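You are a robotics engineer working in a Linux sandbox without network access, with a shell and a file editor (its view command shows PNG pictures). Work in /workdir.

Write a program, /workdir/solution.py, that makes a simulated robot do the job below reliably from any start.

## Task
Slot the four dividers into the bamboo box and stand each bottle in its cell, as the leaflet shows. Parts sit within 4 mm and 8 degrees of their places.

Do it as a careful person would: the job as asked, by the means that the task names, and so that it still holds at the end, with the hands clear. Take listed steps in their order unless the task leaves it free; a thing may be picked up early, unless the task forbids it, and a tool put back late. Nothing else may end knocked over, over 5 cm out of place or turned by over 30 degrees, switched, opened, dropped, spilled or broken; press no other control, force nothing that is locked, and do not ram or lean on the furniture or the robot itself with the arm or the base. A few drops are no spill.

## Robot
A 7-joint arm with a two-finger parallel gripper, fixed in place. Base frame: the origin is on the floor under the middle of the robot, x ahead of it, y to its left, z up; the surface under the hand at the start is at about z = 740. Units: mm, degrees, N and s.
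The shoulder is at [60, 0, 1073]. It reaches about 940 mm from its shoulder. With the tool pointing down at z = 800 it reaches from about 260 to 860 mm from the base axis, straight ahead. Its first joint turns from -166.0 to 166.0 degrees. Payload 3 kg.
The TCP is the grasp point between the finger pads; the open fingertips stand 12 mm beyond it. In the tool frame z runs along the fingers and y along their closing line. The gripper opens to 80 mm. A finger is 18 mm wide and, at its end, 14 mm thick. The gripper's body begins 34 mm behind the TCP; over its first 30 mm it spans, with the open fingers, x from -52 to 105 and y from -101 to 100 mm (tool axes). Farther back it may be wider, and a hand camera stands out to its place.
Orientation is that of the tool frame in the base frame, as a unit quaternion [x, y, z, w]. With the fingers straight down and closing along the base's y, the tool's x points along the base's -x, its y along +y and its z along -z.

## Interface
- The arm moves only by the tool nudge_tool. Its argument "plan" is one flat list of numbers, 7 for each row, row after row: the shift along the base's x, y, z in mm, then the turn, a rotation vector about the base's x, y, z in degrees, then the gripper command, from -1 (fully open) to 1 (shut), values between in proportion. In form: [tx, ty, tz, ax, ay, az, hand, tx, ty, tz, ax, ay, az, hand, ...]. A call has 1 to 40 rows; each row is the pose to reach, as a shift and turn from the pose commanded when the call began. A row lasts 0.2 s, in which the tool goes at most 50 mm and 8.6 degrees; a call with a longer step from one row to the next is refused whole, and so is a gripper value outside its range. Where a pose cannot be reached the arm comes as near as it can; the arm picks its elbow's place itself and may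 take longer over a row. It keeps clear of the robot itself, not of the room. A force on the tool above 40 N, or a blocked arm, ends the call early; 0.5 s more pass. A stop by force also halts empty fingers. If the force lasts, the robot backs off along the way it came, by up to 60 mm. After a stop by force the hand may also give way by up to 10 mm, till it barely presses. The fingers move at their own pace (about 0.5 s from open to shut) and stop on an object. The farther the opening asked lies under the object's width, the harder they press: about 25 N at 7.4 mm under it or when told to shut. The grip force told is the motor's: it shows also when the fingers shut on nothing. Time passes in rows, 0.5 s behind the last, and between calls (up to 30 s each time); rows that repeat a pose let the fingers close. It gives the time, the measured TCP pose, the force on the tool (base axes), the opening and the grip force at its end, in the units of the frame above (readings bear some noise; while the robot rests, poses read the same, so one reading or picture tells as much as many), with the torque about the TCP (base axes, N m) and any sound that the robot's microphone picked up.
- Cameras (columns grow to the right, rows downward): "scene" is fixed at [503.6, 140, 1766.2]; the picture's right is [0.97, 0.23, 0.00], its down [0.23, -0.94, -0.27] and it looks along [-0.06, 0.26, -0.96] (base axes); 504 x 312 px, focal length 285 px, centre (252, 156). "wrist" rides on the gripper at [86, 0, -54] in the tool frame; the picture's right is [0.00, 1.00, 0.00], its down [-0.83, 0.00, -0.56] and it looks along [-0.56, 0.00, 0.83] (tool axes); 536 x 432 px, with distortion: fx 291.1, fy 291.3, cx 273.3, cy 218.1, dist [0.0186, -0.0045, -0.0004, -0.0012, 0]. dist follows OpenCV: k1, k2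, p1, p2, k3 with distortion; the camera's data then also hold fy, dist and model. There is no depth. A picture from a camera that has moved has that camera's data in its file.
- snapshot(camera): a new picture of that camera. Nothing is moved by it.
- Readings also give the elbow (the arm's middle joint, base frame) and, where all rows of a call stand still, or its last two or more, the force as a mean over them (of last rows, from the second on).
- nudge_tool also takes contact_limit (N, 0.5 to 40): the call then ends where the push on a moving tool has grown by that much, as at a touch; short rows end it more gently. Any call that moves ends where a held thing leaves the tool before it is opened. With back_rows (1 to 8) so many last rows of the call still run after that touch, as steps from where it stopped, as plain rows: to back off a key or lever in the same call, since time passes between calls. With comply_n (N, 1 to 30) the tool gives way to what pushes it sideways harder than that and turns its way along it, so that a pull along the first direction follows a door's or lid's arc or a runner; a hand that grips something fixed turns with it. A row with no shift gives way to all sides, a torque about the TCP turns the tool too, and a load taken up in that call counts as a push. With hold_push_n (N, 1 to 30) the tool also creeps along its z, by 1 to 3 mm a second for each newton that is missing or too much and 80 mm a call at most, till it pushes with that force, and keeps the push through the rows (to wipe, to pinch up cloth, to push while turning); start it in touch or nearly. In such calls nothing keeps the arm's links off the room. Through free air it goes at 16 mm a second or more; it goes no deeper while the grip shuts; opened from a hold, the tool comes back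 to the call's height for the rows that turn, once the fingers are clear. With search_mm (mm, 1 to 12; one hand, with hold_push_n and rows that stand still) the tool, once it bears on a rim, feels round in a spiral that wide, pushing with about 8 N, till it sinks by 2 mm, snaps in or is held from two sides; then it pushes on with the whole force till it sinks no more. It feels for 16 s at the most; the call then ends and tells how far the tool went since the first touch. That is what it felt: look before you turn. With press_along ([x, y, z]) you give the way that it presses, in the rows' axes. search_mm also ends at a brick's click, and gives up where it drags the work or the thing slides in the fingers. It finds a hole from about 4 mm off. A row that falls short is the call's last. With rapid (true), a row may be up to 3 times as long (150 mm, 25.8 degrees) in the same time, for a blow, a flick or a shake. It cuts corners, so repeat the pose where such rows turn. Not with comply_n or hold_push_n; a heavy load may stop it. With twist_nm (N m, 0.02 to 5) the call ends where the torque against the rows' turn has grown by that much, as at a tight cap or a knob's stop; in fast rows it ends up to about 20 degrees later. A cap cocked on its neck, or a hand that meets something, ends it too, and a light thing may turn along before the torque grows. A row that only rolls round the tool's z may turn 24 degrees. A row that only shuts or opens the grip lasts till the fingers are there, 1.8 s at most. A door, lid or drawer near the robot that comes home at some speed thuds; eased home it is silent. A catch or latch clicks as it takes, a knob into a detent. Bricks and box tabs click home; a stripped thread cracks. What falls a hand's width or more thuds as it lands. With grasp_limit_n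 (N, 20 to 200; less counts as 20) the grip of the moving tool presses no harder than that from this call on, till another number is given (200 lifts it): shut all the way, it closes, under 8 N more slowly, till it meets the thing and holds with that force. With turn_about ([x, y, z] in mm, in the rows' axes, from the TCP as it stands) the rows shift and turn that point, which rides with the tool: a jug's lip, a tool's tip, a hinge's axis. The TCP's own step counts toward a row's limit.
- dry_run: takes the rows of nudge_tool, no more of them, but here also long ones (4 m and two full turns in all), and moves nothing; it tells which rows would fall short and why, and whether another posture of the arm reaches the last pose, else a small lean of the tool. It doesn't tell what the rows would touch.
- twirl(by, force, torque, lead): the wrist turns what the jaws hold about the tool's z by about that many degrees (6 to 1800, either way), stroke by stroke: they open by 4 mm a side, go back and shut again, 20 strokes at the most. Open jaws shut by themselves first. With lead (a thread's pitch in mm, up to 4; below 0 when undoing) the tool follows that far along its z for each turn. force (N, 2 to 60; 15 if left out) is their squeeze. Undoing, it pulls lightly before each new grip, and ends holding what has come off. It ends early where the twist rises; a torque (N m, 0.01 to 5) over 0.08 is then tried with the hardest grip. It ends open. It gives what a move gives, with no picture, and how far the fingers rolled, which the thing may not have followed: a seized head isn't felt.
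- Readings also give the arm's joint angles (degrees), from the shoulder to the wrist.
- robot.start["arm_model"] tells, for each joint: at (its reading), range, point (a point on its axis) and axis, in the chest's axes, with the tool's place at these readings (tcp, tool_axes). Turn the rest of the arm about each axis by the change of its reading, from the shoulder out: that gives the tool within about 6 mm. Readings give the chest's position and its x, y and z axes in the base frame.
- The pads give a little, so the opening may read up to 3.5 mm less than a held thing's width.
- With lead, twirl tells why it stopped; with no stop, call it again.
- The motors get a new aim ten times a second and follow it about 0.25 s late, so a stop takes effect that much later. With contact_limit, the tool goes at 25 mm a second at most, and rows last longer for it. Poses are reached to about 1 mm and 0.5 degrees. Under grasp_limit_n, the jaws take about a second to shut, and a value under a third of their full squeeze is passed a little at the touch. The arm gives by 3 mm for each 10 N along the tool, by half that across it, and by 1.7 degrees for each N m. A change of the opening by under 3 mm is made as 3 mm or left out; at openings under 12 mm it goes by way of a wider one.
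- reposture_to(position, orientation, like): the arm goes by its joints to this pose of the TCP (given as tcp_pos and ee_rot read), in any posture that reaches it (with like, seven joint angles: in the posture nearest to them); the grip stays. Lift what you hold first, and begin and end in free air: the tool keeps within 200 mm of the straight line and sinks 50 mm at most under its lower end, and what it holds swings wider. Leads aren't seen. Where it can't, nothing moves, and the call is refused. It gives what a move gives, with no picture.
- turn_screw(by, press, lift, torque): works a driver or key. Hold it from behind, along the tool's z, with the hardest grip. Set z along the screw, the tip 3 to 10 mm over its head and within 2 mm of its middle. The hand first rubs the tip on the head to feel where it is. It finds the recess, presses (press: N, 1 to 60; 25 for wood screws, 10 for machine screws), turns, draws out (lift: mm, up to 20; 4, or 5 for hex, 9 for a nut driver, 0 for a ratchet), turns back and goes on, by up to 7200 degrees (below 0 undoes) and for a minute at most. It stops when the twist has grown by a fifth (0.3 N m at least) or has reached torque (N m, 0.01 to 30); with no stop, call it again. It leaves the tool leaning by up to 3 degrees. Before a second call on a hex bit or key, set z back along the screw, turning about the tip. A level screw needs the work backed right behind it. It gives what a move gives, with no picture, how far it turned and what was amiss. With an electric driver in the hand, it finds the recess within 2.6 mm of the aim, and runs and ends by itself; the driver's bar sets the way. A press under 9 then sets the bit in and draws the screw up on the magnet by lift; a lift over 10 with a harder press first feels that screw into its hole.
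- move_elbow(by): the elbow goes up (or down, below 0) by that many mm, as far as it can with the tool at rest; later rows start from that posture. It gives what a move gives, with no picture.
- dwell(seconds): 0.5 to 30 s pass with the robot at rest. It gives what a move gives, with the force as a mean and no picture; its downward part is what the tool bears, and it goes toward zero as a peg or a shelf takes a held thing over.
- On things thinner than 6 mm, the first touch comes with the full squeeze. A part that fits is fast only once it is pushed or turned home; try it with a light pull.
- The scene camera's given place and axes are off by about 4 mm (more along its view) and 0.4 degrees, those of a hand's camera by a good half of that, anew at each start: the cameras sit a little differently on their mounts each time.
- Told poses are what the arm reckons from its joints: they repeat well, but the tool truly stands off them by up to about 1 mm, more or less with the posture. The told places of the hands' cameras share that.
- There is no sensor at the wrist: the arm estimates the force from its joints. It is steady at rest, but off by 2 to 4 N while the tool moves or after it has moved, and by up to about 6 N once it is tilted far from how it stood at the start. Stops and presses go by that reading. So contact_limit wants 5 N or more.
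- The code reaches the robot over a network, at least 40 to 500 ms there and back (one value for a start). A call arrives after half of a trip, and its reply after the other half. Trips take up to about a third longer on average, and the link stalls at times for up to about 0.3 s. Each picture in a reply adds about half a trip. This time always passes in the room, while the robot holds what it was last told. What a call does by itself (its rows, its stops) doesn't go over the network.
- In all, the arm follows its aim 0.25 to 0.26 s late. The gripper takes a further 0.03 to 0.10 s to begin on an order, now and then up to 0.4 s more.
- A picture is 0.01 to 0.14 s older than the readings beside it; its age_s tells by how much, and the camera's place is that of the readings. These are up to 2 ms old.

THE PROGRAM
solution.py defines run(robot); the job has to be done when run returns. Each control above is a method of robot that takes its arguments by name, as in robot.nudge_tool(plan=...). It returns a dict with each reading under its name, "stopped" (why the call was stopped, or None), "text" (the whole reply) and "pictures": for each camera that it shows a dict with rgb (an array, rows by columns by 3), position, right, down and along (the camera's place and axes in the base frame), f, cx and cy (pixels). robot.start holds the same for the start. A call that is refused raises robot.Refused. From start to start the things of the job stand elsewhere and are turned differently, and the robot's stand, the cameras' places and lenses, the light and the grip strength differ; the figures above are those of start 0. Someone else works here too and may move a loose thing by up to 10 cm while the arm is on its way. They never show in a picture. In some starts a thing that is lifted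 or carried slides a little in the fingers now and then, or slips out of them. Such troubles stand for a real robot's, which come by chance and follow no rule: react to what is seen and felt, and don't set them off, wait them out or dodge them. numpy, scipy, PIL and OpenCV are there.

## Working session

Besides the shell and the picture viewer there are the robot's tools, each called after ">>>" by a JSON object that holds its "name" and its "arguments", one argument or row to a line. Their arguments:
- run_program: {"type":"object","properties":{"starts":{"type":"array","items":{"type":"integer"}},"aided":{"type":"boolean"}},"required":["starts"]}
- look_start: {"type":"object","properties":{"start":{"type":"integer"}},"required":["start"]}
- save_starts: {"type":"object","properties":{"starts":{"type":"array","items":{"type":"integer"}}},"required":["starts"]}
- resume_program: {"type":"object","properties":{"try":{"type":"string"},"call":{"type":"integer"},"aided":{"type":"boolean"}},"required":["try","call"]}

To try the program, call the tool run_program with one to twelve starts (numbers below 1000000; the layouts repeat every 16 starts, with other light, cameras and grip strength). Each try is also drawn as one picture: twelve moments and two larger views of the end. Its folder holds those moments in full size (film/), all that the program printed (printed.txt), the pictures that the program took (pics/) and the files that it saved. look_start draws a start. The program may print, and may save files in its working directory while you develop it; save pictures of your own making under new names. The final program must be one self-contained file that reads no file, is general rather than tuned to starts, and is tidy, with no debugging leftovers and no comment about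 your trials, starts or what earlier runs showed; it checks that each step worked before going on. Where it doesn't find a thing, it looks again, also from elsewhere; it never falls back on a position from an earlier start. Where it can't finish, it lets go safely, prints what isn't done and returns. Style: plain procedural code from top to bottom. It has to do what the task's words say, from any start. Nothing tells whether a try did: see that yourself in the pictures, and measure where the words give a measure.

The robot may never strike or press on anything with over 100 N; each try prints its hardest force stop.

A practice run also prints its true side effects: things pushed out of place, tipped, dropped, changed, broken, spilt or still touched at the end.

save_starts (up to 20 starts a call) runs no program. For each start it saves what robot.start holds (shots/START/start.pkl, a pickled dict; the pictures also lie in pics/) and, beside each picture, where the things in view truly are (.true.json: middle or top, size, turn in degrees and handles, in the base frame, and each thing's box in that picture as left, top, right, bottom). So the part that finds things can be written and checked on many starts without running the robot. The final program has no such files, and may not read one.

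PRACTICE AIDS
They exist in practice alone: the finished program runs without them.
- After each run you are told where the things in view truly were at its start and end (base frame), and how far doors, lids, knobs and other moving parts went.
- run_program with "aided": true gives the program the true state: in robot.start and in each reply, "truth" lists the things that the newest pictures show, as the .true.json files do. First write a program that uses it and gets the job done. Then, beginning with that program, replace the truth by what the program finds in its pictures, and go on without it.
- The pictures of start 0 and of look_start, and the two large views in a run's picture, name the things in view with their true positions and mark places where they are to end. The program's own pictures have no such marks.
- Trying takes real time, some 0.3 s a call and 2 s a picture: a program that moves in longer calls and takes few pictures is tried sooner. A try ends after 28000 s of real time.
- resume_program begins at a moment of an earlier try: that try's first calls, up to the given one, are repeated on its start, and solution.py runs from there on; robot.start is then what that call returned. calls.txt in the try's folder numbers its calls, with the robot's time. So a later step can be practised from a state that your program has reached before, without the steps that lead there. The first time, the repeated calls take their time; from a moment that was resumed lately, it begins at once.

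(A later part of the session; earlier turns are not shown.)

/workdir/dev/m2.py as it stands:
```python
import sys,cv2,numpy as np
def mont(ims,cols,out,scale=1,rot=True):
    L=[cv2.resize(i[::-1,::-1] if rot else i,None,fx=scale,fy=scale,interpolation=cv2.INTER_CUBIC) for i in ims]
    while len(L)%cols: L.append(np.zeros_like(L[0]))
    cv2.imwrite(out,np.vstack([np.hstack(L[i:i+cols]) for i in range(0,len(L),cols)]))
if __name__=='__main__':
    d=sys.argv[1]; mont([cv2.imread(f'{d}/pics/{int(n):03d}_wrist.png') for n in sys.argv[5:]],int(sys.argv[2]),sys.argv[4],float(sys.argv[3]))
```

```bash
cd /workdir && cat src/2_sight.py
```

```text
# ---------------------------------------------------------------- pictures

def make_view(picture, camera, hand, opening):
    """A white-balanced picture with what is known of the camera and the hand."""
    rgb = picture["rgb"].astype(np.float32)
    some = rgb[::4, ::4].reshape(-1, 3)
    top = some.max(1)
    pale = some[(top - some.min(1) <= 0.3 * top) & (top < 253)]
    white = np.median(pale[pale.sum(1) >= np.percentile(pale.sum(1), 55)], axis=0)
    rgb /= np.maximum(white, 1)
    smooth = cv2.GaussianBlur(rgb, (0, 0), 0.6)
    dy, dx = np.gradient(smooth, axis=(0, 1)) / (0.15 + gaussian_filter(rgb.mean(2), 1.5))[..., None]
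    slopes = np.dstack([(dx * dx).sum(2), (dx * dy).sum(2), (dy * dy).sum(2)])
    return {"rgb": rgb, "hsv": cv2.cvtColor(smooth, cv2.COLOR_RGB2HSV), "slopes": slopes,
            "camera": camera, "hand": hand, "opening": opening, "tints": {},
            "focal": np.array([picture["f"], picture.get("fy", picture["f"])]),
            "centre": np.array([picture["cx"], picture["cy"]]),
            "dist": picture.get("dist", np.zeros(5))}


def project(view, points, camera=None):
    """Pixel positions of points in the base frame."""
    p = carry(inv(view["camera"] if camera is None else camera), points)
    depth = np.maximum(p[..., 2], 1e-3)
    x, y = np.clip(p[..., 0] / depth, -3, 3), np.clip(p[..., 1] / depth, -3, 3)
    k1, k2, p1, p2, k3 = view["dist"]
    r2 = x * x + y * y
    gain = 1 + r2 * (k1 + np.minimum(r2, 2) * (k2 + r2 * k3))
    return view["centre"] + view["focal"] * np.stack(
        [x * gain + 2 * p1 * x * y + p2 * (r2 + 2 * x * x),
         y * gain + 2 * p2 * x * y + p1 * (r2 + 2 * y * y)], -1)


def sample(image, pixels):
    """Values at a 2-D array of pixel positions; zero beyond the picture."""
    pixels = pixels.astype(np.float32)
    return cv2.remap(image, pixels[..., 0], pixels[..., 1], cv2.INTER_LINEAR)


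def tint(view, name):
    """Two layers: how much each pixel has the thing's colour, and whether it counts."""
    colour = COLOURS[name]
    if colour not in view["tints"]:
        hue, spread, sat0, sat1, val0, val1 = colour
        h, s, v = cv2.split(view["hsv"])
        like = np.exp(-(wrap(h - hue) / spread) ** 4)
        washed = 0.5 * like * np.clip(0.5 + (s - 0.6 * sat0) / 0.06, 0, 1) * (s < sat1) * (v > val0) * (name in BOTTLES)
        for margin in (s - sat0, sat1 - s, v - val0, val1 - v):
            like *= np.clip(0.5 + margin / 0.1, 0, 1)
        like = np.maximum(like, washed)
        counts = np.ones_like(like)
        for b in finger_blocks(view["opening"]):
            corners = project(view, carry(view["hand"], surface_points([b], 100)))
            cv2.fillConvexPoly(counts, cv2.convexHull(corners.astype(np.int32)), 0)
        view["tints"][colour] = np.dstack([like * counts, counts])
    return view["tints"][colour]


def hidden(eye, points, pose, blocks, grow):
    """Which points have one of the blocks, grown by so much, between them and the eye."""
    back = inv(pose)
    start = carry(back, eye)
    rays = (carry(back, points) - start)[:, None]
    rays = np.where(np.abs(rays) < 1e-9, 1e-9, rays)
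    half = blocks[:, 3:6] + np.reshape(grow, (-1, 1))
    a, b = (blocks[:, :3] - half - start) / rays, (blocks[:, :3] + half - start) / rays
    enter, leave = np.minimum(a, b).max(2), np.maximum(a, b).min(2)
    return ((enter < leave) & (enter < 1) & (leave > 0)).any(1)


def visible_edges(view, name, pose, others):
    """Edge points that the camera sees, in the thing's frame, with their direction, the way
    out of the thing, and whether its colour ends there."""
    edges, blocks = EDGES[name], SHAPES[name]
    eye = view["camera"][:3, 3]
    n1, n2, radius = edges[:, 6:9], edges[:, 9:12], edges[:, 12:13]
    to_eye = carry(inv(pose), eye) - edges[:, :3]
    a, b = (to_eye * n1).sum(1, keepdims=True), (to_eye * n2).sum(1, keepdims=True)
    far = np.hypot(a, b) + 1e-9
    rim = ((a > radius) != (b > radius))[:, 0]
    crease = ((a > 0) & (b > 0) & (radius == 0))[:, 0]
    outward = (np.abs(b) * n1 + np.abs(a) * n2 + radius * (a * n1 + b * n2) / far) / far
    outward /= norm(outward, axis=1, keepdims=True) + 1e-9
    local = edges[:, :3] + radius * outward
    points = carry(pose, local)
    pixels = project(view, points)
    keep = (rim | crease) & (pixels > 5).all(1) & (pixels < np.array(view["rgb"].shape[1::-1]) - 6).all(1)
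    covers = [(pose, blocks, -0.1 - 0.32 * blocks[:, 6]),
              (view["hand"], finger_blocks(view["opening"]), 0.5)]
    covers += [(at, SHAPES[other], 0.8) for other, at in others.items()]
    for at, cover, grow in covers:
        keep[keep] = ~hidden(eye, points[keep], at, cover, grow)
    beyond = 3 * carry(pose, local + 3 * outward)[keep] - 2 * eye
    outline = rim[keep] & (edges[keep, 13] == 0) & ~hidden(eye, beyond, pose, blocks, -0.32 * blocks[:, 6])
    return local[keep], edges[keep, 3:6], outward[keep], outline


# ---------------------------------------------------------------- finding things

def outline_scores(views, name, pose, others, shifts):
    """For each shift of the pose: its colour just inside the outline less that outside."""
    sums = np.zeros((2, len(shifts), 2))
    for view in views:
        local, _, outward, outline = visible_edges(view, name, pose, others)
        if outline.sum() < 8:
            continue
        stride = 1 + outline.sum() // 60
        local, outward = local[outline][::stride], outward[outline][::stride]
        for side, depth in ((0, -2.5), (0, -7), (1, 4)):
            points = carry(pose, local + depth * outward)
            sums[side] += sample(tint(view, name), project(view, points + shifts[:, None])).sum(1)
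    inside, outside = sums[..., 0] / (sums[..., 1] + [[10], [5]])
    return inside - outside


def edge_scores(views, name, pose, others, shifts):
    """For each shift of the pose: how strong the pictures' edges are along the thing's own."""
    total, count = np.zeros(len(shifts)), 10
    for view in views:
        local, direction, _, _ = visible_edges(view, name, pose, others)
        if len(local) == 0:
            continue
        stride = 1 + len(local) // 400
        points = carry(pose, local[::stride])
        along = project(view, carry(pose, (local + direction)[::stride])) - project(view, points)
        x, y = (along / (norm(along, axis=1, keepdims=True) + 1e-9)).T
        slopes = sample(view["slopes"], project(view, points + shifts[:, None]))
        across = np.sqrt(np.abs((slopes * np.stack([y * y, -2 * x * y, x * x], 1)).sum(2)))
        total += (across / (across + 0.05)).sum(1)
        count += len(points)
    return total / count


def best_pose(score, pose, shift, turn, steps, plane=None):
    """Try a grid of shifts and turns in a plane (level, if none is given).
    Gives the best pose and its score."""
    plane = frame(*carry(pose, (0, 0, 25))) if plane is None else plane
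    line = np.linspace(-shift, shift, steps[0])
    shifts = np.array([(x, y, 0) for x in line for y in line]) @ plane[:3, :3].T
    best = (pose, -1.0)
    for angle in np.linspace(-turn, turn, steps[1]) if steps[1] > 1 else [0]:
        trial = plane @ frame(yaw=angle) @ inv(plane) @ pose
        scores = score(trial, shifts)
        if scores.max() > best[1]:
            best = (shifted(trial, *shifts[scores.argmax()]), scores.max())
    return best


def home_in(views, name, pose, others, shift, turn, plane=None):
    """Rough pose of a thing by its colour, within so much of a guess, and the score."""
    def score(trial, shifts):
        return outline_scores(views, name, trial, others, shifts)

    step = min(15 if name in BOTTLES and plane is None else 6, turn)
    pose, _ = best_pose(score, pose, shift, turn, (11, 2 * int(turn / step) + 1), plane)
    pose, _ = best_pose(score, pose, max(shift / 3, 3), step, (7, 5), plane)
    return best_pose(score, pose, 2, step / 3, (5, 5), plane)


def sweep(views, probes, yaws, count, centre, radius):
    """The best poses round the centre for a pattern of probes: colour, point, weight."""
    line = np.arange(-radius - 200, radius + 200, 5.0)
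    xs, ys = np.meshgrid(centre[0] + line, centre[1] + line)
    maps = {}
    for name, z in {(name, point[2]) for name, point, _ in probes}:
        points = np.dstack([xs, ys, np.full_like(xs, TABLE + z)])
        total = sum(sample(tint(view, name), project(view, points)) for view in views)
        maps[name, z] = gaussian_filter(total[..., 0] / np.maximum(total[..., 1], 1), 0.7)
    best, best_yaw = np.zeros_like(xs), np.zeros_like(xs)
    for yaw in yaws:
        cells = np.rint(carry(frame(yaw=yaw), [p[1] for p in probes])[:, 1::-1] / 5).astype(int)
        score = sum(weight * np.roll(maps[name, point[2]], -cell, (0, 1))
                    for (name, point, weight), cell in zip(probes, cells))
        best, best_yaw = np.maximum(score, best), np.where(score > best, yaw, best_yaw)
    best[np.hypot(xs - centre[0], ys - centre[1]) > radius] = 0
    poses = []
    while len(poses) < count and best.max() > 0.05:
        k = np.unravel_index(best.argmax(), best.shape)
        poses.append(frame(xs[k], ys[k], TABLE, best_yaw[k]))
        best[np.hypot(xs - xs[k], ys - ys[k]) < 35] = 0
    return poses


def likely_spots(views, name, rest, centre, radius):
    """Places on the table where a patch of the thing's colour and shape shows."""
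    if name in BOTTLES:
        height, blocks = 2 * carry(rest, SHAPES[name][0, :3])[2] - 12, SHAPES[name][:1]
    else:
        height, blocks = 32 if name == "box" else 40, SHAPES[name]
    line = np.arange(-160, 161, 5.0)
    points = np.array([(x, y, height) for x in line for y in line])
    depth = depth_outside(carry(inv(rest), points), blocks)
    probes = []
    for part, weight in ((points[depth < 0], 1), (points[(depth > 20) & (depth < 30)], -0.8)):
        part = part[np.random.default_rng(0).permutation(len(part))[:32]]
        probes += [(name, point, weight / len(part)) for point in part]
    if name in BOTTLES:
        return sweep(views, probes, range(0, 180, 45), 3 + int(radius / 80), centre, radius)
    return sweep(views, probes, range(0, 360, 6), 3, centre, radius)


def find_leaflet(views):
    """Pose of the sheet, from its coloured spots, and how well it agrees."""
    sheet = frame(-100, -22, 0) @ SHEET
    probes = [(name, carry(sheet, (x, 0, z)), 1 / len(SHEET_SPOTS)) for name, x, z in SHEET_SPOTS]

    def score(trial, shifts):
        sums = sum(sample(tint(view, name), project(view, carry(trial, point) + shifts[None]))[0]
                   for view in views for name, point, _ in probes)
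        return sums[:, 0] / (sums[:, 1] + 10)

    found = [best_pose(score, pose, 8, 8, (9, 9))
             for pose in sweep(views, probes, range(0, 360, 6), 3, SHOULDER, 1100)]
    pose, value = max(found, key=lambda f: f[1], default=(frame(), 0))
    return pose @ sheet, 0.8 * value


def match_edges(view, name, pose, others, reach):
    """Pair the model's edge points with the picture's edges within reach (pixels)."""
    local, direction, outward, outline = visible_edges(view, name, pose, others)
    if len(local) == 0:
        return local, np.zeros((0, 2)), np.zeros((0, 2)), np.zeros(0)
    pixels = project(view, carry(pose, local))
    along = project(view, carry(pose, local + direction)) - pixels
    along /= norm(along, axis=1, keepdims=True) + 1e-9
    normal = along[:, ::-1] * [1, -1]
    out = project(view, carry(pose, local + outward)) - pixels
    normal[(normal * out).sum(1) < 0] *= -1
    steps = np.arange(-reach - 2.5, reach + 2.6, 0.5)
    lines = pixels[:, None] + steps[:, None] * normal[:, None]
    lines = np.clip(lines, 1.5, np.array(view["rgb"].shape[1::-1]) - 2.5)
    profile = sum(sample(view["rgb"], lines + k * along[:, None]) for k in (-1.2, 0, 1.2)) / 3
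    slope = norm(gaussian_filter1d(profile, 1.5, axis=1, order=1), axis=2)
    slope /= 0.15 + gaussian_filter1d(profile.mean(2), 3, axis=1)
    like = sample(tint(view, name), lines)[..., 0]
    ending = np.clip(np.roll(like, 5, 1) - np.roll(like, -5, 1), 0, 1)
    merit = slope * np.exp(-0.5 * (steps / reach) ** 2) * np.where(outline[:, None], 0.25 + ending, 1)
    merit *= (slope >= np.roll(slope, 1, 1)) & (slope >= np.roll(slope, -1, 1)) & (np.abs(steps) <= reach)
    row, k = np.arange(len(local)), np.clip(merit.argmax(1), 1, len(steps) - 2)
    before, peak, after = (slope[row, k + d] for d in (-1, 0, 1))
    offset = steps[k] + np.clip(0.25 * (before - after) / np.minimum(before - 2 * peak + after, -1e-9), -1, 1)
    weight = np.clip((peak - 0.008) / 0.035, 0, 1) * (merit[row, k] > 0)
    return local, pixels + offset[:, None] * normal, normal, weight


def fit(views, name, pose, others, leeway, reaches=(5, 3.5, 2.5, 2), mount_leeway=None, pivot=(0, 0, 0)):
    """Fit the thing's edges to the pictures. leeway says how far the pose may be off in each
    of its own six directions; with mount_leeway the camera's mount is fitted as well.
    Gives the pose, the share of edge points that agree, and the mount's change."""
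    spread = np.array([*leeway, *(mount_leeway or ())], float)
    cameras = [view["camera"] for view in views]
    x = np.zeros(len(spread))

    def unpack(x):
        return pose @ frame(*pivot) @ motion(x[:6]) @ inv(frame(*pivot)), motion(x[6:]) if mount_leeway else np.eye(4)

    def errors(x):
        at, mount = unpack(x)
        return np.concatenate([((project(view, carry(at, local), camera @ mount) - found) * normal).sum(1)
                               for view, camera, (local, found, normal, _) in zip(views, cameras, matches)])

    for reach in reaches:
        at, mount = unpack(x)
        matches = [match_edges({**view, "camera": camera @ mount}, name, at, others, reach)
                   for view, camera in zip(views, cameras)]
        strength = np.concatenate([m[3] for m in matches])
        error = errors(x)
        slopes = np.array([errors(x + 1e-3 * e) - error for e in np.eye(len(x))]).T / 1e-3
        step = np.zeros(len(x))
        for scale in (0.6, 0.4, 0.25, 0.25):
            weight = strength / (1 + ((error + slopes @ step) / (scale * reach)) ** 2) ** 2
            step = -np.linalg.solve(slopes.T @ (slopes * weight[:, None]) + np.diag(spread ** -2),
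                                    slopes.T @ (weight * error) + x / spread ** 2)
        x = x + step
    agree = (np.abs(errors(x)) < 1.1) & (strength > 0.3)
    at, mount = unpack(x)
    return at, agree.sum() / (len(agree) + 5), mount


def refit(views, name, guess, others, leeway, shift, turn, plane=None):
    """Fit from the guess and from the best pose of a fine grid round it, so that a neighbouring
    edge is not taken for the right one. Gives the pose and the share of edges that agree."""
    def score(trial, shifts):
        return edge_scores(views, name, trial, others, shifts)

    step, turn_step = (1.5, 6) if name in BOTTLES else (1, 1)
    grid, _ = best_pose(score, guess, shift, turn, (2 * int(shift / step) + 1, 2 * int(turn / turn_step) + 1), plane)
    fits = [fit(views, name, start, others, leeway)[:2] for start in (guess, grid)]
    return max(fits, key=lambda f: f[1] * score(f[0], np.zeros((1, 3)))[0])


def label_vote(views, name, pose, others):
    """Above zero if a square bottle's y faces are pale in the middle, below if its x faces are."""
    width, body = BOTTLES[name][1:3]
    patch = [(x, width / 2, 0.533 * body + z) for z in (-13, 13, -5, 0, 5) for x in (-6, 0, 6)]
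    vote = 0
    for view, quarter in itertools.product(views, range(4)):
        face = pose @ frame(yaw=90 * quarter)
        eye, points = view["camera"][:3, 3], carry(face, patch)
        pixels = project(view, points)[None]
        saturation = sample(view["hsv"], pixels)[0, :, 1]
        covered = any(hidden(eye, points, at, SHAPES[other], 1).any() for other, at in others.items())
        if not covered and sample(tint(view, name), pixels)[0, :, 1].min() > 0.9:
            facing = (eye - points[10]) @ face[:3, 1] / norm(eye - points[10])
            paler = 0.82 - saturation[6:].mean() / (saturation[:6].mean() + 0.01)
            vote += (-1) ** quarter * max(facing - 0.15, 0) * np.clip(paler, -0.12, 0.12)
    return vote


def colour_share(views, name, pose, others):
    """How well the thing's colour fills its outline in the pictures."""
    return outline_scores(views, name, pose, others, np.zeros((1, 3)))[0]


def sharpen(views, name, rough, others):
    """Exact pose of a resting thing from its rough one, and how well it agrees with the pictures."""
    grid = (6, 1) if name not in BOTTLES else (9, 90 if stands(rough) else 180)
    pose, share = refit(views, name, rough, others, level(rough), *grid)
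    if name in BOTTLES and BOTTLES[name][0] == BOTTLES[name][1]:
        quarters = [pose @ frame(yaw=yaw) for yaw in (0, 90, 180, 270)]
        pose = min(quarters, key=lambda q: apart(q, rough)[1] / 5e4 - label_vote(views, name, q, others))
        pose, share, _ = fit(views, name, pose, others, level(pose))
    return pose, share * colour_share(views, name, pose, others)


def search(views, name, others, centre, radius, rest=frame()):
    """Best pose of a thing that rests so within the radius, and how well it agrees."""
    rough = [home_in(views, name, spot @ rest, others, *((15, 90) if name in BOTTLES else (25, 18)))
             for spot in likely_spots(views, name, rest, centre, radius)
             if name not in BOTTLES or elbow_room(spot, others) > 8]
    rough.sort(key=lambda r: -r[1])
    found = [sharpen(views, name, pose, others) for pose, score in rough[:3] if score > 0.6 * rough[0][1]]
    return max(found, key=lambda f: f[1], default=(None, 0))


def elbow_room(pose, others):
    """How far a spot on the table is from the other things."""
    column = pose[:3, 3] + [[0, 0, 4], [0, 0, 35]]
    return min((depth_outside(carry(inv(at), column), SHAPES[other]).min()
                for other, at in others.items()), default=1000)
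```

```bash
cd /workdir && cat src/3_arm.py && cat dev/build.py
```

```text
# ---------------------------------------------------------------- the arm

CRUISE = TABLE + 210


def bearing(pose):
    """Distance and direction of a pose from the shoulder, seen from above."""
    x, y = pose[:2, 3] - SHOULDER[:2]
    return np.hypot(x, y), np.degrees(np.arctan2(y, x))


def roll_of(hand):
    """The wrist's roll for a pose; its joint turns freely from about -119 to 209."""
    return wrap(heading(hand) - bearing(hand)[1] - 45) + 45


def reachable(hand):
    axis = hand[:3, 2]
    arm = hand[:3, 3] - 207 * axis - SHOULDER
    stretch = np.hypot(arm @ axis, norm(np.cross(arm, axis)) - 88)
    return 260 < stretch < (713 if abs(roll_of(hand) - 45) < 164 else 660)


def cruising(hand):
    return shifted(hand, z=max(CRUISE - hand[2, 3], 0))


def viewpoint(hand):
    """The pose at cruising height, drawn back along the fingers if the arm reaches there."""
    back = hand @ frame(z=(CRUISE - hand[2, 3]) / hand[2, 2])
    return back if reachable(back) else cruising(hand)


def gaps(job, hand, opening):
    """The least distance between the hand and each thing near it."""
    points = carry(hand, np.vstack([HAND_POINTS, surface_points(finger_blocks(opening), 5)]))
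    result = {"table": points[:, 2].min() - TABLE}
    for name, pose in job.poses.items():
        local, blocks = carry(inv(pose), points), SHAPES[name]
        low, high = (blocks[:, :3] - blocks[:, 3:6]).min(0), (blocks[:, :3] + blocks[:, 3:6]).max(0)
        near = local[((local > low - 20) & (local < high + 20)).all(1)]
        if len(near):
            result[name] = depth_outside(near, blocks).min()
    return result


def drawn_in(job, hand):
    """The pose at cruising height, near enough to the robot for the hand to turn freely."""
    hand = cruising(hand)
    sheet = job.poses.get("leaflet")
    while bearing(hand)[0] > 700 or (
            sheet is not None and bearing(hand)[0] > 400 and carry(inv(sheet), hand[:3, 3])[1] > -190):
        hand = shifted(hand, *(10 * (SHOULDER[:2] - hand[:2, 3]) / bearing(hand)[0]))
    return hand


def take_reading(job, reading):
    job.reading = reading
    job.hand = frame(*reading["tcp_pos"])
    job.hand[:3, :3] = Rotation.from_quat(reading["ee_rot"]).as_matrix()


def step_between(a, b):
    return np.array([*(b[:3, 3] - a[:3, 3]), *turn_of(b @ inv(a))])


def stepped(pose, step):
    return shifted(turned(pose, step[3:]), *step[:3])


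def nudge(job, rows, **options):
    """Send rows. The next ones start from job.aim, which follows the noisy readings only part way."""
    plan = [float(value) for row in rows for value in (*row, 1 - job.opening / 40)]
    take_reading(job, job.robot.nudge_tool(plan=plan, **options))
    aim = stepped(job.aim, rows[-1])
    miss = step_between(aim, job.hand)
    job.aim = job.hand if job.reading["stopped"] or norm(miss) > 2.5 else stepped(aim, 0.35 * miss)
    dbg('move', np.round(rows[-1], 1), 'err', vec(inv(aim) @ job.hand), 'F', job.reading['force'], job.reading['ft_torque'], 'w', job.reading['width'], (job.reading['stopped'] or '')[:60]) #dbg
    if job.held and job.reading["width"] < job.held_width - 2.5:
        job.poses[job.held] = job.hand @ job.in_hand
        lose(job, job.held)
        job.held = None
        raise Trouble("it slipped out of the fingers")


def set_opening(job, opening):
    job.opening = opening
    nudge(job, [np.zeros(6)])


def move(job, target, pace=30):
    """Go straight to the target through free air, by about pace mm a row."""
    step = step_between(job.aim, target)
    count = min(int(max(norm(step[:3]) / pace, norm(step[3:]) / 5.5)) + 1, 40)
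    shares = np.arange(1, count + 1) / count
    nudge(job, np.outer(shares ** 2 * (3 - 2 * shares), step))
    distance, angle = apart(job.hand, target)
    if job.reading["stopped"] or distance > 8 or angle > 5:
        raise Trouble(f"the arm did not get there ({job.reading['stopped'] or 'out of reach'})")


def feel_down(job, target, pace, sway=(0, 0, 0)):
    """Go gently to the target, swaying to and fro on the way. False if a touch stopped it."""
    step = step_between(job.aim, target)
    count = min(int(max(norm(step[:3]) / pace, norm(step[3:]) / 3)) + 1, 40)
    rows = np.outer(np.arange(1, count + 1) / count, step)
    rows[:-1, :3] += np.outer(np.sin(np.arange(1, count) * np.pi / 3), sway)
    nudge(job, rows, contact_limit=9)
    return not job.reading["stopped"]


def rise(job):
    """Straight up to cruising height, slowly at first."""
    if job.hand[2, 3] < TABLE + 110:
        move(job, shifted(job.aim, z=35), pace=6)
    if job.hand[2, 3] < CRUISE - 5:
        move(job, cruising(job.aim))


def travel(job, target):
    """Up, over everything and round within the wrist's range, to a pose at cruising height."""
    rise(job)
    joint = -job.reading["joint angles"][6]
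    roll = joint + wrap(roll_of(job.hand) - joint)
    turn = roll_of(target) - roll + wrap(bearing(target)[1] - bearing(job.hand)[1])
    stops = []
    if abs(turn) > 12 or apart(job.hand, target)[0] > 120:
        first, last = drawn_in(job, job.hand), drawn_in(job, target)
        count = int(abs(turn) / 150) + 1
        stops = [first] + [shifted(turned(first, [0, 0, turn * k / count]),
                                   *((last - first)[:3, 3] * k / count)) for k in range(1, count)] + [last]
    for stop in stops + [target]:
        distance, angle = apart(job.hand, stop)
        if distance > 3 or angle > 1.5:
            move(job, stop)
import glob,sys
src=''.join(open(f).read() for f in sorted(glob.glob('/workdir/src/[0-9]_*.py')))
if 'final' in sys.argv: src=''.join(l for l in src.splitlines(True) if not l.rstrip().endswith('#dbg'))
else:
    src+=open('/workdir/dev/wrap.py').read()
    for f in sys.argv[1:]: src+=open(f).read()
compile(src,'solution.py','exec')
open('/workdir/solution.py','w').write(src)
print(len(src.splitlines()),'lines')
```

```bash
cd /workdir && cat src/4_job.py | head -330
```

```text
# ---------------------------------------------------------------- looking round

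def camera_of(picture):
    pose = frame(*picture["position"])
    axes = np.array([picture["right"], picture["down"], picture["along"]]).T
    pose[:3, :3] = Rotation.from_matrix(axes).as_matrix()
    return pose


def look(job):
    picture = job.robot.snapshot(camera="wrist")["pictures"]["wrist"]
    job.hand = camera_of(picture) @ inv(job.told_mount)
    if job.held:
        job.poses[job.held] = job.hand @ job.in_hand
    return make_view(picture, job.hand @ job.mount, job.hand, job.reading["width"])


def look_at(job, spot):
    """Two views of a spot on the table, one from either side."""
    above = frame(*spot[:2, 3], TABLE + 260, bearing(spot)[1])
    stands = [drawn_in(job, above @ hand_pose(-35, side, 0, 0, -10)) for side in (-110, 110)]
    views = []
    for stand in sorted(stands, key=lambda pose: apart(pose, job.hand)[0]):
        travel(job, stand)
        views.append(look(job))
    return views


def without(job, *names):
    return {name: pose for name, pose in job.poses.items() if name not in names}


def set_pose(job, name, pose):
    """Note where a thing is; what stands in the box goes along with it."""
    if name == "box":
        for part in job.placed:
            job.poses[part] = pose @ inv(job.poses["box"]) @ job.poses[part]
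    job.poses[name] = pose
    job.lost.pop(name, None)


def lose(job, name):
    """Note that a thing has to be found again, and where it was last."""
    job.lost.setdefault(name, job.poses.get(name))
    if name != "box":
        job.poses.pop(name, None)
    if name in job.placed:
        job.placed.remove(name)


def loose_things(job):
    return [name for name in ("box", *BOTTLES) if name in job.poses and name not in (*job.placed, job.held)]


def spot_box(job, views, centre, radius):
    """Find the box, and tell its ends apart by its grooves and by what stands in it."""
    pose, _ = search(views, "box", without(job, "box", *job.placed), centre, radius)
    if pose is None:
        return None, 0
    found = []
    for yaw in (0, 180):
        box = pose @ frame(yaw=yaw)
        others = {**without(job, "box"), **{name: box @ inv(job.poses["box"]) @ job.poses[name] for name in job.placed}}
        box, share = refit(views, "box", box, others, STANDING, 4, 1)
        parts = [colour_share(views, name, others[name], {}) for name in job.placed if name in BOTTLES]
        found.append((share + sum(parts), box, share * colour_share(views, "box", box, others)))
    return max(found, key=lambda f: f[0])[1:]


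def spot_divider(job, views, name):
    """Find a divider in its slot in the rack or in the box, even if it sits crooked."""
    found = []
    for home in (job.poses["rack"] @ RACK_SLOTS[name], job.poses["box"] @ seats_of(name)[0]):
        plane = home @ motion([0, 0, DIVIDER_HEIGHT / 2, 90, 0, 0])
        found.append(refit(views, name, home, job.poses, STANDING, 7, 1))
        for guess in (home, home_in(views, name, home, job.poses, 30, 24, plane)[0]):
            pose, share = refit(views, name, guess, job.poses, LOOSE, 6, 3, plane)
            found.append((pose, share - 0.08))
    found = [(pose, share) for pose, share in found if share > 0.5 and colour_share(views, name, pose, job.poses) > 0.1]
    return max(found, key=lambda f: f[1], default=(None, 0))


def spot_bottle(job, views, name, centre, radius):
    """Find a bottle. One that was seen before may now lie on its side or stand in its cell."""
    standing, *lying = rests_of(name)
    found = [search(views, name, job.poses, centre, radius, standing)]
    if job.lost[name] is not None:
        found += [search(views, name, job.poses, centre, radius, rest) for rest in lying]
        found.append(sharpen(views, name, job.poses["box"] @ seats_of(name)[0], job.poses))
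    dbg('candidates', [round(f[1], 2) for f in found]) #dbg
    return max(found, key=lambda f: f[1])


def spot(job, views, name, centre=SHOULDER, radius=960):
    """Note where a lost thing is, if the views show it."""
    if name == "leaflet":
        pose, quality = find_leaflet(views)
    elif name == "rack":
        pose, quality = search(views, "full rack", job.poses, centre, radius)
    elif name == "box":
        pose, quality = spot_box(job, views, centre, radius)
    elif name in DIVIDERS:
        pose, quality = spot_divider(job, views, name)
    else:
        pose, quality = spot_bottle(job, views, name, centre, radius)
    dbg('spot', name, round(quality, 2), err(name, pose)) #dbg
    if quality > 0.22:
        set_pose(job, name, pose)


def survey(job):
    """Look for the lost things from high up; if one does not show, look again from other places."""
    for radius, height, roll, fan in ((400, 390, 0, (-32, 0, 32)), (560, 340, 35, (55, 18, -18, -55)),
                                      (400, 390, -35, (-60, -20, 20, 60))):
        views = []
        for angle in job.ahead + np.array(fan):
            stand = carry(frame(*SHOULDER[:2], TABLE, angle), (radius, 0, height))
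            travel(job, drawn_in(job, hand_pose(*stand, angle + roll, -6)))
            views.append(look(job))
        for name in list(job.lost):
            spot(job, views, name)
        if not job.lost:
            return views
    raise Trouble("cannot find: " + ", ".join(job.lost))


def find_lost(job):
    """Look for each lost thing round its last place, then over the whole table."""
    for name, last in list(job.lost.items()):
        spot(job, look_at(job, last), name, last[:2, 3], 150)
    if job.lost:
        survey(job)


def calibrate(job):
    """Survey the table, and measure how the camera sits on the hand from views of the box."""
    for _ in range(3):
        job.poses, job.lost = {}, dict.fromkeys(["leaflet", "rack", "box", *BOTTLES])
        views = survey(job)
        box, others = job.poses["box"], without(job, "box")
        close = []
        for roll, pitch in ((-60, 0), (45, -18), (150, 0)):
            hand = hand_pose(*box[:3, 3], bearing(box)[1] + roll, pitch) @ frame(25, 0, -225)
            travel(job, drawn_in(job, hand))
            close.append(look(job))
        box, _ = home_in(close, "box", box, others, 10, 4)
        fits = [fit(views + close, "box", box @ frame(yaw=yaw), others, STANDING, (8, 6, 4, 2.5, 2, 2),
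                    (4, 4, 4, 0.4, 0.4, 0.4)) for yaw in (0, 180)]
        box, share, change = max(fits, key=lambda f: f[1])
        for view in views + close:
            view["camera"] = view["camera"] @ change
        shares = [fit([view], "box", box, others, STANDING, (2,))[1] for view in close]
        dbg('calibrate', [round(f[1], 2) for f in fits], np.round(shares, 2), vec(change), err('box', box)) #dbg
        if min(share, *shares) > 0.7:
            job.mount = job.mount @ change
            job.poses["box"] = box
            job.poses["rack"] = refit(views, "full rack", job.poses["rack"], without(job, "rack"), STANDING, 7, 1)[0]
            job.poses.update({name: job.poses["rack"] @ slot for name, slot in RACK_SLOTS.items()})
            job.known_table = [pose[:2, 3] for pose in job.poses.values()]
            return
    raise Trouble("the views of the box do not agree")


def check_surroundings(job, view):
    """Find any loose thing again that should show in the view and does not. True if none had moved."""
    before = dict(job.poses)
    for name in loose_things(job):
        others = without(job, name)
        shows = visible_edges(view, name, before[name], others)[3].sum() > (120 if name == "box" else 28)
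        if shows and home_in([view], name, before[name], others, 5, 4)[1] < 0.2:
            dbg('gone', name, err(name, before[name])) #dbg
            lose(job, name)
    stand = job.hand
    if job.lost:
        find_lost(job)
        travel(job, stand)
    return all(apart(job.poses[name], before[name])[0] < 10 for name in loose_things(job))


def measure(job, view, name):
    """Fit a thing that is about to be touched. If it is not there, it counts as lost."""
    others, guess = without(job, name), job.poses[name]
    if name in BOTTLES:
        pose, quality = sharpen([view], name, guess, others)
    else:
        pose, quality = refit([view], name, guess, others, STANDING, 7, 1)
    dbg('measure', name, round(quality, 2), err(name, pose)) #dbg
    if quality < (0.17 if name in BOTTLES else 0.55):
        lose(job, name)
        return False
    set_pose(job, name, pose)
    return True


def measure_held(job, view):
    """Find how the held thing sits in the fingers; it may have slid."""
    name = job.held
    others, guess = without(job, name), job.poses[name]
    pivot = inv(job.in_hand)[:3, 3]
    pose, share, _ = fit([view], name, guess, others, (1, 0.7, 0.5, 0.6, 0.4, 0.7), (6, 4, 2.5, 2), pivot=pivot)
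    if share < 0.8:
        jaws = job.hand @ motion([0, 0, 0, 90, 0, 0])
        for start in (guess, home_in([view], name, guess, others, 12, 18, jaws)[0]):
            slid, slid_share = refit([view], name, start, others, LOOSE, 6, 6, jaws)
            if slid_share > max(share + 0.1, 0.6):
                pose, share = slid, slid_share
    dbg('held', name, round(share, 2), 'change', vec(inv(job.in_hand @ frame(*pivot)) @ inv(job.hand) @ pose @ frame(*pivot)), err(name, pose)) #dbg
    job.poses[name], job.in_hand = pose, inv(job.hand) @ pose


def inspect(job, names):
    """Look at the box from two sides. Parts that are not in their places count as lost."""
    views = look_at(job, job.poses["box"])
    box, share = refit(views, "box", job.poses["box"], without(job, "box"), STANDING, 7, 1)
    dbg('inspect box', round(share, 2), err('box', box)) #dbg
    if share < 0.55:
        lose(job, "box")
        return
    set_pose(job, "box", box)
    for name in names:
        seat, others = job.poses[name], without(job, name)
        pose, share, _ = fit(views, name, seat, others, LOOSE)
        colour = colour_share(views, name, pose, others)
        dbg('inspect', name, 'share %.2f colour %.2f' % (share, colour), vec(inv(seat) @ pose), err(name, pose)) #dbg
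        if share < 0.45 or colour < 0.08 or not seated(job, name, pose):
            lose(job, name)


# ---------------------------------------------------------------- choosing a grasp

def thickness(name):
    return 2 * BOTTLES[name][3] if name in BOTTLES else 5.0


def jaw_gap(name, taking):
    """The opening with which the fingers come to a thing, or leave it."""
    if taking:
        return thickness(name) + (22 if name in BOTTLES else 18)
    return max(thickness(name) + 7, 14)


def seats_of(name):
    """The poses in the box that the leaflet allows."""
    x, y, yaw = PLAN[name]
    return [frame(x, y, BOX_FLOOR, yaw + turn) for turn in ((0, 180) if name in BOTTLES else (0,))]


def seated(job, name, pose):
    """Whether a part at that pose is in its place."""
    offsets = [apart(pose @ frame(z=25), job.poses["box"] @ seat @ frame(z=25)) for seat in seats_of(name)]
    return any(distance < 4.5 and angle < (8 if name in BOTTLES else 3) for distance, angle in offsets)


def grasps_of(name, pose):
    """Poses of the hand in the thing's frame, each with a cost. Bottles go by the cap, dividers
    by the top edge, clear of the notches and best so that the camera looks down on one end."""
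    if name in BOTTLES and stands(pose):
        return [(hand_pose(0, 0, BOTTLES[name][4] - 9, yaw, pitch), 0) for yaw in range(0, 360, 10)
                for pitch in (0, 10, -10, 20, -20, 28, -28, 36, -36, 44, -44, 52, -52)]
    if name in BOTTLES:
        return [(hand_pose(0, 0, BOTTLES[name][4] - 12, yaw, pitch) @ frame(z=-4.5), 0)
                for yaw in range(0, 360, 90) for pitch in (40, -40, 46, -46, 52, -52, 70, -70, 90, -90)]
    if name == "long divider":
        spots = (36, 180, 0), (-23, 0, 0), (-2, 180, 3), (-2, 0, 3), (36, 0, 5), (-23, 180, 5), (76, 180, 6), (-60, 0, 5)
    else:
        spots = (-25, 180, 0), (9, 180, 1.5), (25, 180, 4), (9, 0, 0), (25, 0, 3), (-25, 0, 5)
    return [(hand_pose(x, 0, DIVIDER_HEIGHT - 7, yaw, pitch), cost)
            for x, yaw, cost in spots for pitch in (0, 8, -8, 15, -15, 22, -22, 30, -30)]


def strain(hand):
    """How awkward a pose is for the arm; infinite where it is out of reach."""
    if hand[2, 2] > -0.5 or not all(reachable(pose) for pose in (hand, cruising(hand))):
        return np.inf
    roll = abs(roll_of(hand) - 45)
    return np.degrees(np.arccos(min(-hand[2, 2], 1))) / 4 + roll / 300 + max(roll - 140, 0) / 5


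def room_for(job, name, hand, taking, ignore=()):
    """The hand's least clearance where it takes a thing or lets it go, and on its way there."""
    way = [hand @ frame(z=-back) for back in ((0, 40, 80) if taking else (0,))] + [viewpoint(hand)]
    return min(gap for pose in way for other, gap in gaps(job, pose, jaw_gap(name, taking)).items()
               if other != name and other not in ignore)


def choose_grasp(job, name, goals, ignore=()):
    """The best grasp and goal, with the hand clear at both ends; None if there is none."""
    grasps, options, rooms = grasps_of(name, job.poses[name]), [], {}
    for k, (grasp, cost) in enumerate(grasps):
        cost += strain(job.poses[name] @ grasp) + 4 * sum(apart(grasp, g)[1] < 12 for g in job.failed_grasps)
        if cost < np.inf:
            options += [(cost + strain(goal @ grasp), k, g) for g, goal in enumerate(goals)]
    best, lowest = None, np.inf
    for cost, k, g in sorted(options):
        if cost >= lowest:
            break
        grasp = grasps[k][0]
        if k not in rooms:
            rooms[k] = room_for(job, name, job.poses[name] @ grasp, True, ignore)
        if rooms[k] > 2:
            room = min(rooms[k], room_for(job, name, goals[g] @ grasp, False, ignore))
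            cost += max((12 if name in BOTTLES else 5.5) - room, 0)
            if room > 2 and cost < lowest:
                best, lowest = (grasp, goals[g]), cost
    return best


def free_spots(job, name, rest):
    """Clear places amid the things, and so on the table, where a bottle can wait."""
    others = without(job, name)
    hull = cv2.convexHull(np.array(job.known_table, np.float32))
    spots = [frame(x, y, TABLE) for x in range(-700, 900, 25) for y in range(-800, 800, 25)
             if cv2.pointPolygonTest(hull, (x, y), False) >= 0 and 380 < bearing(frame(x, y))[0] < 700]
    bulky = {other: pose for other, pose in others.items() if other not in BOTTLES}
    spots.sort(key=lambda spot: apart(spot, job.poses[name])[0] / 100
               - min(elbow_room(spot, others), elbow_room(spot, bulky) - 60, 80))
    goals = [spot @ frame(yaw=yaw) @ rest for spot in spots[:3] for yaw in range(0, 360, 45)
             if elbow_room(spot, others) > (45 if stands(rest) else 70)]
    return [goal for goal in goals if stands(goal) or (goal[:2, 3] - SHOULDER[:2]) @ goal[:2, 2] < -0.7 * bearing(goal)[0]]


# ---------------------------------------------------------------- picking and placing

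def pick(job, name, grasp):
    """Take the thing and lift it. False if things have turned out to stand otherwise than planned."""
    planned = job.poses[name]
    dbg('grasp', name, vec(inv(hand_pose(0, 0, 0, heading(grasp))) @ grasp), round(heading(grasp)), 'roll', round(roll_of(planned @ grasp))) #dbg
    job.opening = 80
```

```bash
cd /workdir && cat src/4_job.py | tail -n +331
```

```text
    travel(job, viewpoint(planned @ grasp))
    view = look(job)
    if not (measure(job, view, name) and check_surroundings(job, view)):
        return False
    hand = job.poses[name] @ grasp
    if apart(job.poses[name], planned)[1] > 15 or not reachable(hand) or room_for(job, name, hand, True) < 1:
        return False
    job.opening = jaw_gap(name, True)
    if not feel_down(job, hand @ frame(z=-42), 5):
        raise Trouble("the hand met something on its way down")
    if not measure(job, look(job), name) or apart(job.poses[name] @ grasp, hand)[1] > 15:
        return False
    hand = job.poses[name] @ grasp
    if not (feel_down(job, hand @ frame(z=-28), 4) and feel_down(job, hand, 5)):
        raise Trouble("the fingers met something")
    job.in_hand, job.origin = inv(job.hand) @ job.poses[name], job.poses[name]
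    set_opening(job, 0)
    dbg('shut', job.reading['width'], job.reading['gripper_force'], job.reading['force']) #dbg
    if not -3.5 < job.reading["width"] - thickness(name) < 3:
        set_opening(job, jaw_gap(name, True))
        lose(job, name)
        return False
    job.held, job.held_width = name, job.reading["width"]
    rise(job)
    return True


def lower(job, goal, stages):
    """Lower the held thing by stages: shift along it, height, tilt, pace, sway. True if it got there."""
    for along, height, tilt, pace, sway in stages:
        target = shifted(goal @ motion([along, 0, 0, 0, tilt, 0]), z=height) @ inv(job.in_hand)
        if not feel_down(job, target, pace, sway * goal[:3, 0]):
            break
    job.poses[job.held] = job.hand @ job.in_hand
    return abs(job.poses[job.held][2, 3] - goal[2, 3]) < 3.5


def stages_of(job):
    """A short divider sways to find its grooves. The long one goes in with one end first and
    nudges that end home, so that the other end has room."""
    if job.held in BOTTLES:
        return [(0, 52, 0, 3, 0), (0, 40, 0, 4, 0), (0, 8, 0, 5, 0), (0, -6, 0, 2, 0)]
    if job.held != "long divider":
        return [(0, 52, 0, 3, 0), (0, 34, 0, 2.5, 0), (0, 26.5, 0, 0.43, 1.3), (0, 6, 0, 3, 0), (0, -6, 0, 1.5, 0)]
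    end = np.sign(inv(job.in_hand)[0, 3])
    return [(-1.5 * end, 42, 3 * end, 2, 0), (-1.5 * end, 29.5, 3 * end, 1.2, 0), (2.5 * end, 29.5, 3 * end, 1, 0),
            (2.5 * end, 23, 0, 0.7, 0), (1.5 * end, 6, 0, 3, 0), (1.5 * end, -6, 0, 1.5, 0)]


def release(job, pose):
    name, job.held = job.held, None
    job.poses[name] = pose
    set_opening(job, jaw_gap(name, False))
    rise(job)


def set_down(job, goal):
    """Stand the held thing on the table or in the rack, and let go."""
    travel(job, viewpoint(goal @ inv(job.in_hand)))
    measure_held(job, look(job))
    travel(job, cruising(goal @ inv(job.in_hand)))
    for aside in (0, 1, -1):
        if lower(job, goal @ frame(y=aside), [(0, 20, 0, 5, 0), (0, -6, 0, 1.5, 0)]):
            break
    else:
        lower(job, goal, [(0, -6, 0, 1.5, 0)])
    release(job, goal)


def insert(job):
    """Put the held part into the box, and let go once it is felt and seen to be seated."""
    name = job.held
    for aside in (0, 0, -1.2, 1.2, 0):
        find_lost(job)
        hands = [job.poses["box"] @ seat @ inv(job.in_hand) for seat in seats_of(name)]
        costs = [strain(hand) + max(12 - room, 0) if room > 0.5 else np.inf
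                 for hand, room in ((hand, room_for(job, name, hand, False)) for hand in hands)]
        if min(costs) == np.inf:
            raise Trouble("the grasp does not suit the place")
        seat = seats_of(name)[np.argmin(costs)]
        travel(job, viewpoint(hands[np.argmin(costs)]))
        view = look(job)
        measure_held(job, view)
        if not (measure(job, view, "box") and check_surroundings(job, view)):
            continue
        travel(job, cruising(job.poses["box"] @ seat @ inv(job.in_hand)))
        if not feel_down(job, job.poses["box"] @ seat @ frame(z=60) @ inv(job.in_hand), 5):
            continue
        view = look(job)
        measure_held(job, view)
        if not (measure(job, view, "box") and lower(job, job.poses["box"] @ seat @ frame(aside), stages_of(job))):
            continue
        if name in DIVIDERS:
            measure_held(job, look(job))
        dbg('seat', vec(inv(job.poses["box"] @ seat) @ job.poses[name])) #dbg
        if apart(job.poses[name], job.poses["box"] @ seat)[1] < (7 if name in BOTTLES else 2.5):
            release(job, job.poses["box"] @ seat)
            job.placed.append(name)
            return
    raise Trouble("it does not go in")


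def plan_move(job, name):
    """The next move towards putting a part in: which thing, its grasp, and where it is to wait
    if it is not to go into the box. A bottle in the way, or awkward to reach, is moved first."""
    goals = [job.poses["box"] @ seat for seat in seats_of(name)]
    choice = choose_grasp(job, name, goals)
    if choice is not None:
        return name, choice[0], None
    movable = [other for other in loose_things(job) if other not in ("box", name)]
    choice = choose_grasp(job, name, goals, movable)
    if choice is not None:
        near = [gaps(job, pose @ choice[0], jaw_gap(name, True)) for pose in (job.poses[name], choice[1])]
        name = min(movable, key=lambda other: min(gap.get(other, 99) for gap in near))
    for rest in rests_of(name) if name in BOTTLES else ():
        if stands(rest) or np.allclose(np.abs(rest[2, :3]), np.abs(job.poses[name][2, :3]), atol=0.3):
            choice = choose_grasp(job, name, free_spots(job, name, rest))
            if choice is not None:
                return name, *choice
    raise Trouble(f"no grasp serves for the {name}")


def recover(job):
    """After trouble: put back what is held, and bring the hand up."""
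    for _ in range(2):
        try:
            if job.held:
                set_down(job, job.origin)
            return rise(job)
        except Trouble as trouble:
            print("While clearing up:", trouble)


def put_in(job, name):
    """Get one part into its place, and see that it is there."""
    job.failed_grasps = []
    for _ in range(12):
        find_lost(job)
        if seated(job, name, job.poses[name]):
            if name not in job.placed:
                job.placed.append(name)
            return
        thing, grasp, waiting_place = plan_move(job, name)
        try:
            if not pick(job, thing, grasp):
                continue
            if waiting_place is None:
                insert(job)
                inspect(job, [name])
            else:
                set_down(job, waiting_place)
        except Trouble as trouble:
            print(f"{thing}: {trouble}")
            dbg('TROUBLE', thing, trouble) #dbg
            if thing not in job.lost:
                job.failed_grasps.append(grasp)
            recover(job)
    raise Trouble(f"the {name} could not be put in")


def run(robot):
    job = SimpleNamespace(robot=robot, poses={}, lost={}, placed=[], held=None, opening=80)
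    take_reading(job, robot.start)
    job.aim = job.hand
    job.mount = job.told_mount = inv(job.hand) @ camera_of(robot.start["pictures"]["wrist"])
    scene = camera_of(robot.start["pictures"]["scene"])
    job.ahead = bearing(scene @ frame(z=(TABLE - scene[2, 3]) / scene[2, 2]))[1]
    try:
        calibrate(job)
        for _ in range(3):
            for name in PLAN:
                if name not in job.placed:
                    dbg('=====', name) #dbg
                    put_in(job, name)
            inspect(job, BOTTLES)
            if len(job.placed) == len(PLAN):
                break
    except (Trouble, robot.Refused) as trouble:
        print("Stopped:", trouble)
        recover(job)
    print("Not done:", ", ".join(name for name in PLAN if name not in job.placed) or "nothing")
```

```bash
cd /workdir && python3 dev/build.py && cat dev/wrap.py && cat dev/t20.py && cat dev/lib.py && ls runs | tail -30
```

```text
1323 lines


# ======== development wrapper
import pickle, time, copy
np.set_printoptions(precision=2, suppress=True, linewidth=220)
G = SimpleNamespace(truth={}, log=[], job=None, lines=[], calls=0, raw=None)
_NAMES = ['box','long divider','short divider 1','short divider 2','short divider 3','perfume','cleanser','foundation','sunscreen','cologne','hair oil','red polish','pink polish']
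def vec(p): return np.r_[p[:3, 3], turn_of(p)]
def dbg(*a):
    t = G.job.reading['time'] if G.job else 0
    G.lines.append(' '.join(str(x) for x in ('%.0f c%d p%d' % (t, G.calls, len(G.log) - 1), *a)))
def note_truth(th):
    if not th: return
    G.raw = th
    for t in th:
        cands = [n for n in _NAMES if n.split()[0] in t['name'] or (n.endswith('polish') and 'polish' in t['name'])]
        if not cands: continue
        if len(cands) > 1:
            if all(c in G.truth for c in cands):
                c = np.array(t['centre'])
                def d(n):
                    r = norm(np.array(G.truth[n]['centre']) - c)
                    if G.job and G.job.held == n: r = min(r, norm((G.job.hand @ G.job.in_hand)[:3, 3] + [0, 0, 30] - c))
                    return r
                cands = [min(cands, key=d)]
            else: cands = [c for c in cands if c not in G.truth]
        G.truth[cands[0]] = t
def err(name, pose):
    t = G.truth.get(name)
    if t is None or pose is None: return ''
    h = BOTTLES[name][4] / 2 if name in BOTTLES else 19 if name == 'box' else 23
    d = frame(yaw=-t['yaw'])[:3, :3] @ (carry(pose, (0, 0, h)) - t['centre'])
    y = wrap(heading(pose) - t['yaw'])
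    if name in BOTTLES: y = (y + 90) % 180 - 90
    return 'TRUE d=%s yaw=%.1f tilt=%s/%.1f' % (np.round(d, 1), y, t['tilt'], np.degrees(np.arccos(min(pose[2, 2], 1))))
class Proxy:
    def __init__(s, r): s.r = r; s.start = r.start; s.Refused = r.Refused
    def __getattr__(s, k):
        f = getattr(s.r, k)
        def g(**kw):
            G.calls += 1
            out = f(**kw)
            if k == 'snapshot':
                note_truth(out.get('truth')); G.pic = out['pictures'][kw['camera']]
            elif out.get('stopped') or 'thud' in out.get('text', '') or 'sound' in out.get('text', '').lower(): dbg('TEXT', out.get('tcp_pos'), out.get('force'), str(out.get('stopped'))[:50], [l for l in out['text'].splitlines() if 'thud' in l or 'sound' in l.lower() or 'heard' in l])
            return out
        return g
_look, _take, _run = look, take_reading, run
def take_reading(job, reading):
    G.job = job; _take(job, reading)
def look(job):
    v = _look(job)
    pic = dict(G.pic); pic['rgb'] = cv2.imencode('.png', pic['rgb'])[1]
    G.log.append(dict(pic=pic, camera=v['camera'], hand=v['hand'], opening=v['opening'], poses=dict(job.poses), held=job.held, placed=list(job.placed), truth=dict(G.truth), calls=G.calls))
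    return v
def run(robot):
    t0 = time.process_time()
    note_truth(robot.start.get('truth'))
    try: _run(Proxy(robot))
    except Exception:
        import traceback; print(traceback.format_exc()[-1500:])
    open('dbg.txt', 'w').write('\n'.join(G.lines) + '\n')
    pickle.dump(G.log, open('log.pkl', 'wb'))
    print('cpu %.0f, time %.0f, calls %d, pictures %d' % (time.process_time() - t0, G.job.reading['time'], G.calls, len(G.log)))
from lib import *
m=load()
def J(e): return m.SimpleNamespace(poses=dict(e['poses']),placed=list(e['placed']),held=e['held'],lost={},failed_grasps=[])
L=run_log(m,'011_start13')
for ks in ((64,65),(66,67,68)):
    job=J(L[ks[0]]); job.lost={'cologne':np.eye(4)}; V=[view_of(m,L[k]) for k in ks]; t=time.time()
    for rest in m.rests_of('cologne'):
        p,q=m.search(V,'cologne',job.poses,(367,449),150,rest); print(round(q,2),vec(m,p),m.carry(p,(0,0,39)))
    m.spot(job,V,'cologne',(367,449),150); print(time.time()-t)
job.known_table=[p[:2,3] for p in L[6]['poses'].values()]
n,g,w=m.plan_move(job,'cologne'); h=job.poses[n]@g; print(n,vec(m,g),w if w is None else vec(m,w),m.roll_of(h),np.degrees(np.arccos(-h[2,2])),m.gaps(job,h,44))
for r,name in (('011_start9','long divider'),):
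    job=J(run_log(m,r)[-1]); job.poses.update({n:job.poses['rack']@s for n,s in m.RACK_SLOTS.items()}); n,g,w=m.plan_move(job,name); print(n,g[0,3],m.heading(g),np.degrees(np.arcsin(g[0,2])))
import sys,pickle,time,glob,numpy as np,cv2
sys.path.insert(0,'/workdir/dev')
from m2 import mont
import types
def load(files=None):
    m=types.ModuleType('sol')
    src=''.join(open(f).read() for f in (files or sorted(glob.glob('/workdir/src/[0-9]_*.py'))))
    src=''.join(l for l in src.splitlines(True) if not l.rstrip().endswith('#dbg'))
    open('/tmp/sol_cat.py','w').write(src)
    exec(compile(src,'/tmp/sol_cat.py','exec'),m.__dict__)
    return m
NAMES=['box','long divider','short divider 1','short divider 2','short divider 3','perfume','cleanser','foundation','sunscreen','cologne','hair oil','red polish','pink polish']
def hand_of(m,r):
    T=np.eye(4); T[:3,:3]=m.Rotation.from_quat(r['ee_rot']).as_matrix(); T[:3,3]=r['tcp_pos']; return T
def truth_of(m,th):
    th=[t for t in th if 'leaf' not in t['name'] and 'sheet' not in t['name']]
    return {n:m.frame(t['centre'][0],t['centre'][1],t['foot_top_z'][0],t['yaw']) for n,t in zip(NAMES,th)} if len(th)==13 else None
def draw(m,view,things,scale=2,img=None,others=True):
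    im=np.clip(view['rgb']*200,0,255).astype(np.uint8)[...,::-1]
    im=cv2.resize(im,None,fx=scale,fy=scale,interpolation=cv2.INTER_CUBIC)
    for n,p in things.items():
        if n not in m.EDGES: continue
        oth={k:v for k,v in things.items() if k!=n and k!='full rack'} if others else {}
        l,_,_,o=m.visible_edges(view,n,p,oth)
        if len(l)==0: continue
        px=(m.project(view,m.carry(p,l))+0.5)*scale-0.5
        for q,oo in zip(px,o): cv2.circle(im,(int(round(q[0])),int(round(q[1]))),0 if scale<3 else 1,(0,255,0) if oo else (255,0,255),-1)
    return im
def told_of(m,p):
    T=np.eye(4); T[:3,:3]=m.Rotation.from_matrix(np.array([p['right'],p['down'],p['along']]).T).as_matrix(); T[:3,3]=p['position']; return T
def log_views(m,n):
    st,L=pickle.load(open(f'/workdir/runs/007_start{n}/log.pkl','rb'))
    M=np.linalg.inv(hand_of(m,st))@told_of(m,st['pictures']['wrist'])
    V={}
    for t,r in L:
        p=r['pictures']['wrist']
        V.setdefault(t,[]).append({**m.make_view(p,told_of(m,p),told_of(m,p)@np.linalg.inv(M),80),'told':told_of(m,p)})
    return V,truth_of(m,st['truth']),st
STARTS=[1,3,4,5,7,9,10,11,13,14]
def run_log(m,d):
    L=pickle.load(open(glob.glob(f'/workdir/runs/{d}/log.pkl')[0],'rb'))
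    return L
def view_of(m,e):
    p=dict(e['pic']); p['rgb']=cv2.imdecode(p['rgb'],cv2.IMREAD_COLOR)
    return m.make_view(p,e['camera'],e['hand'],e['opening'])
def true_pose(m,e,name):
    t=e['truth'][name]; h=t['size'][2]/2 if not t['tilt'] else (m.BOTTLES[name][4]/2 if name in m.BOTTLES else 23)
    return m.frame(t['centre'][0],t['centre'][1],t['centre'][2]-h,t['yaw'])
def vec(m,p): return np.r_[p[:3,3],m.turn_of(p)]
np.set_printoptions(precision=2,suppress=True,linewidth=200)
007_start11
007_start13
007_start14
007_start3
007_start4
007_start5
007_start7
007_start9
008_start4
009_start0
009_start4
009_start5
009_start8
010_start1
010_start10
010_start11
010_start2
010_start3
010_start6
010_start7
010_start9
011_start10
011_start12
011_start13
011_start14
011_start15
011_start3
011_start6
011_start7
011_start9
```

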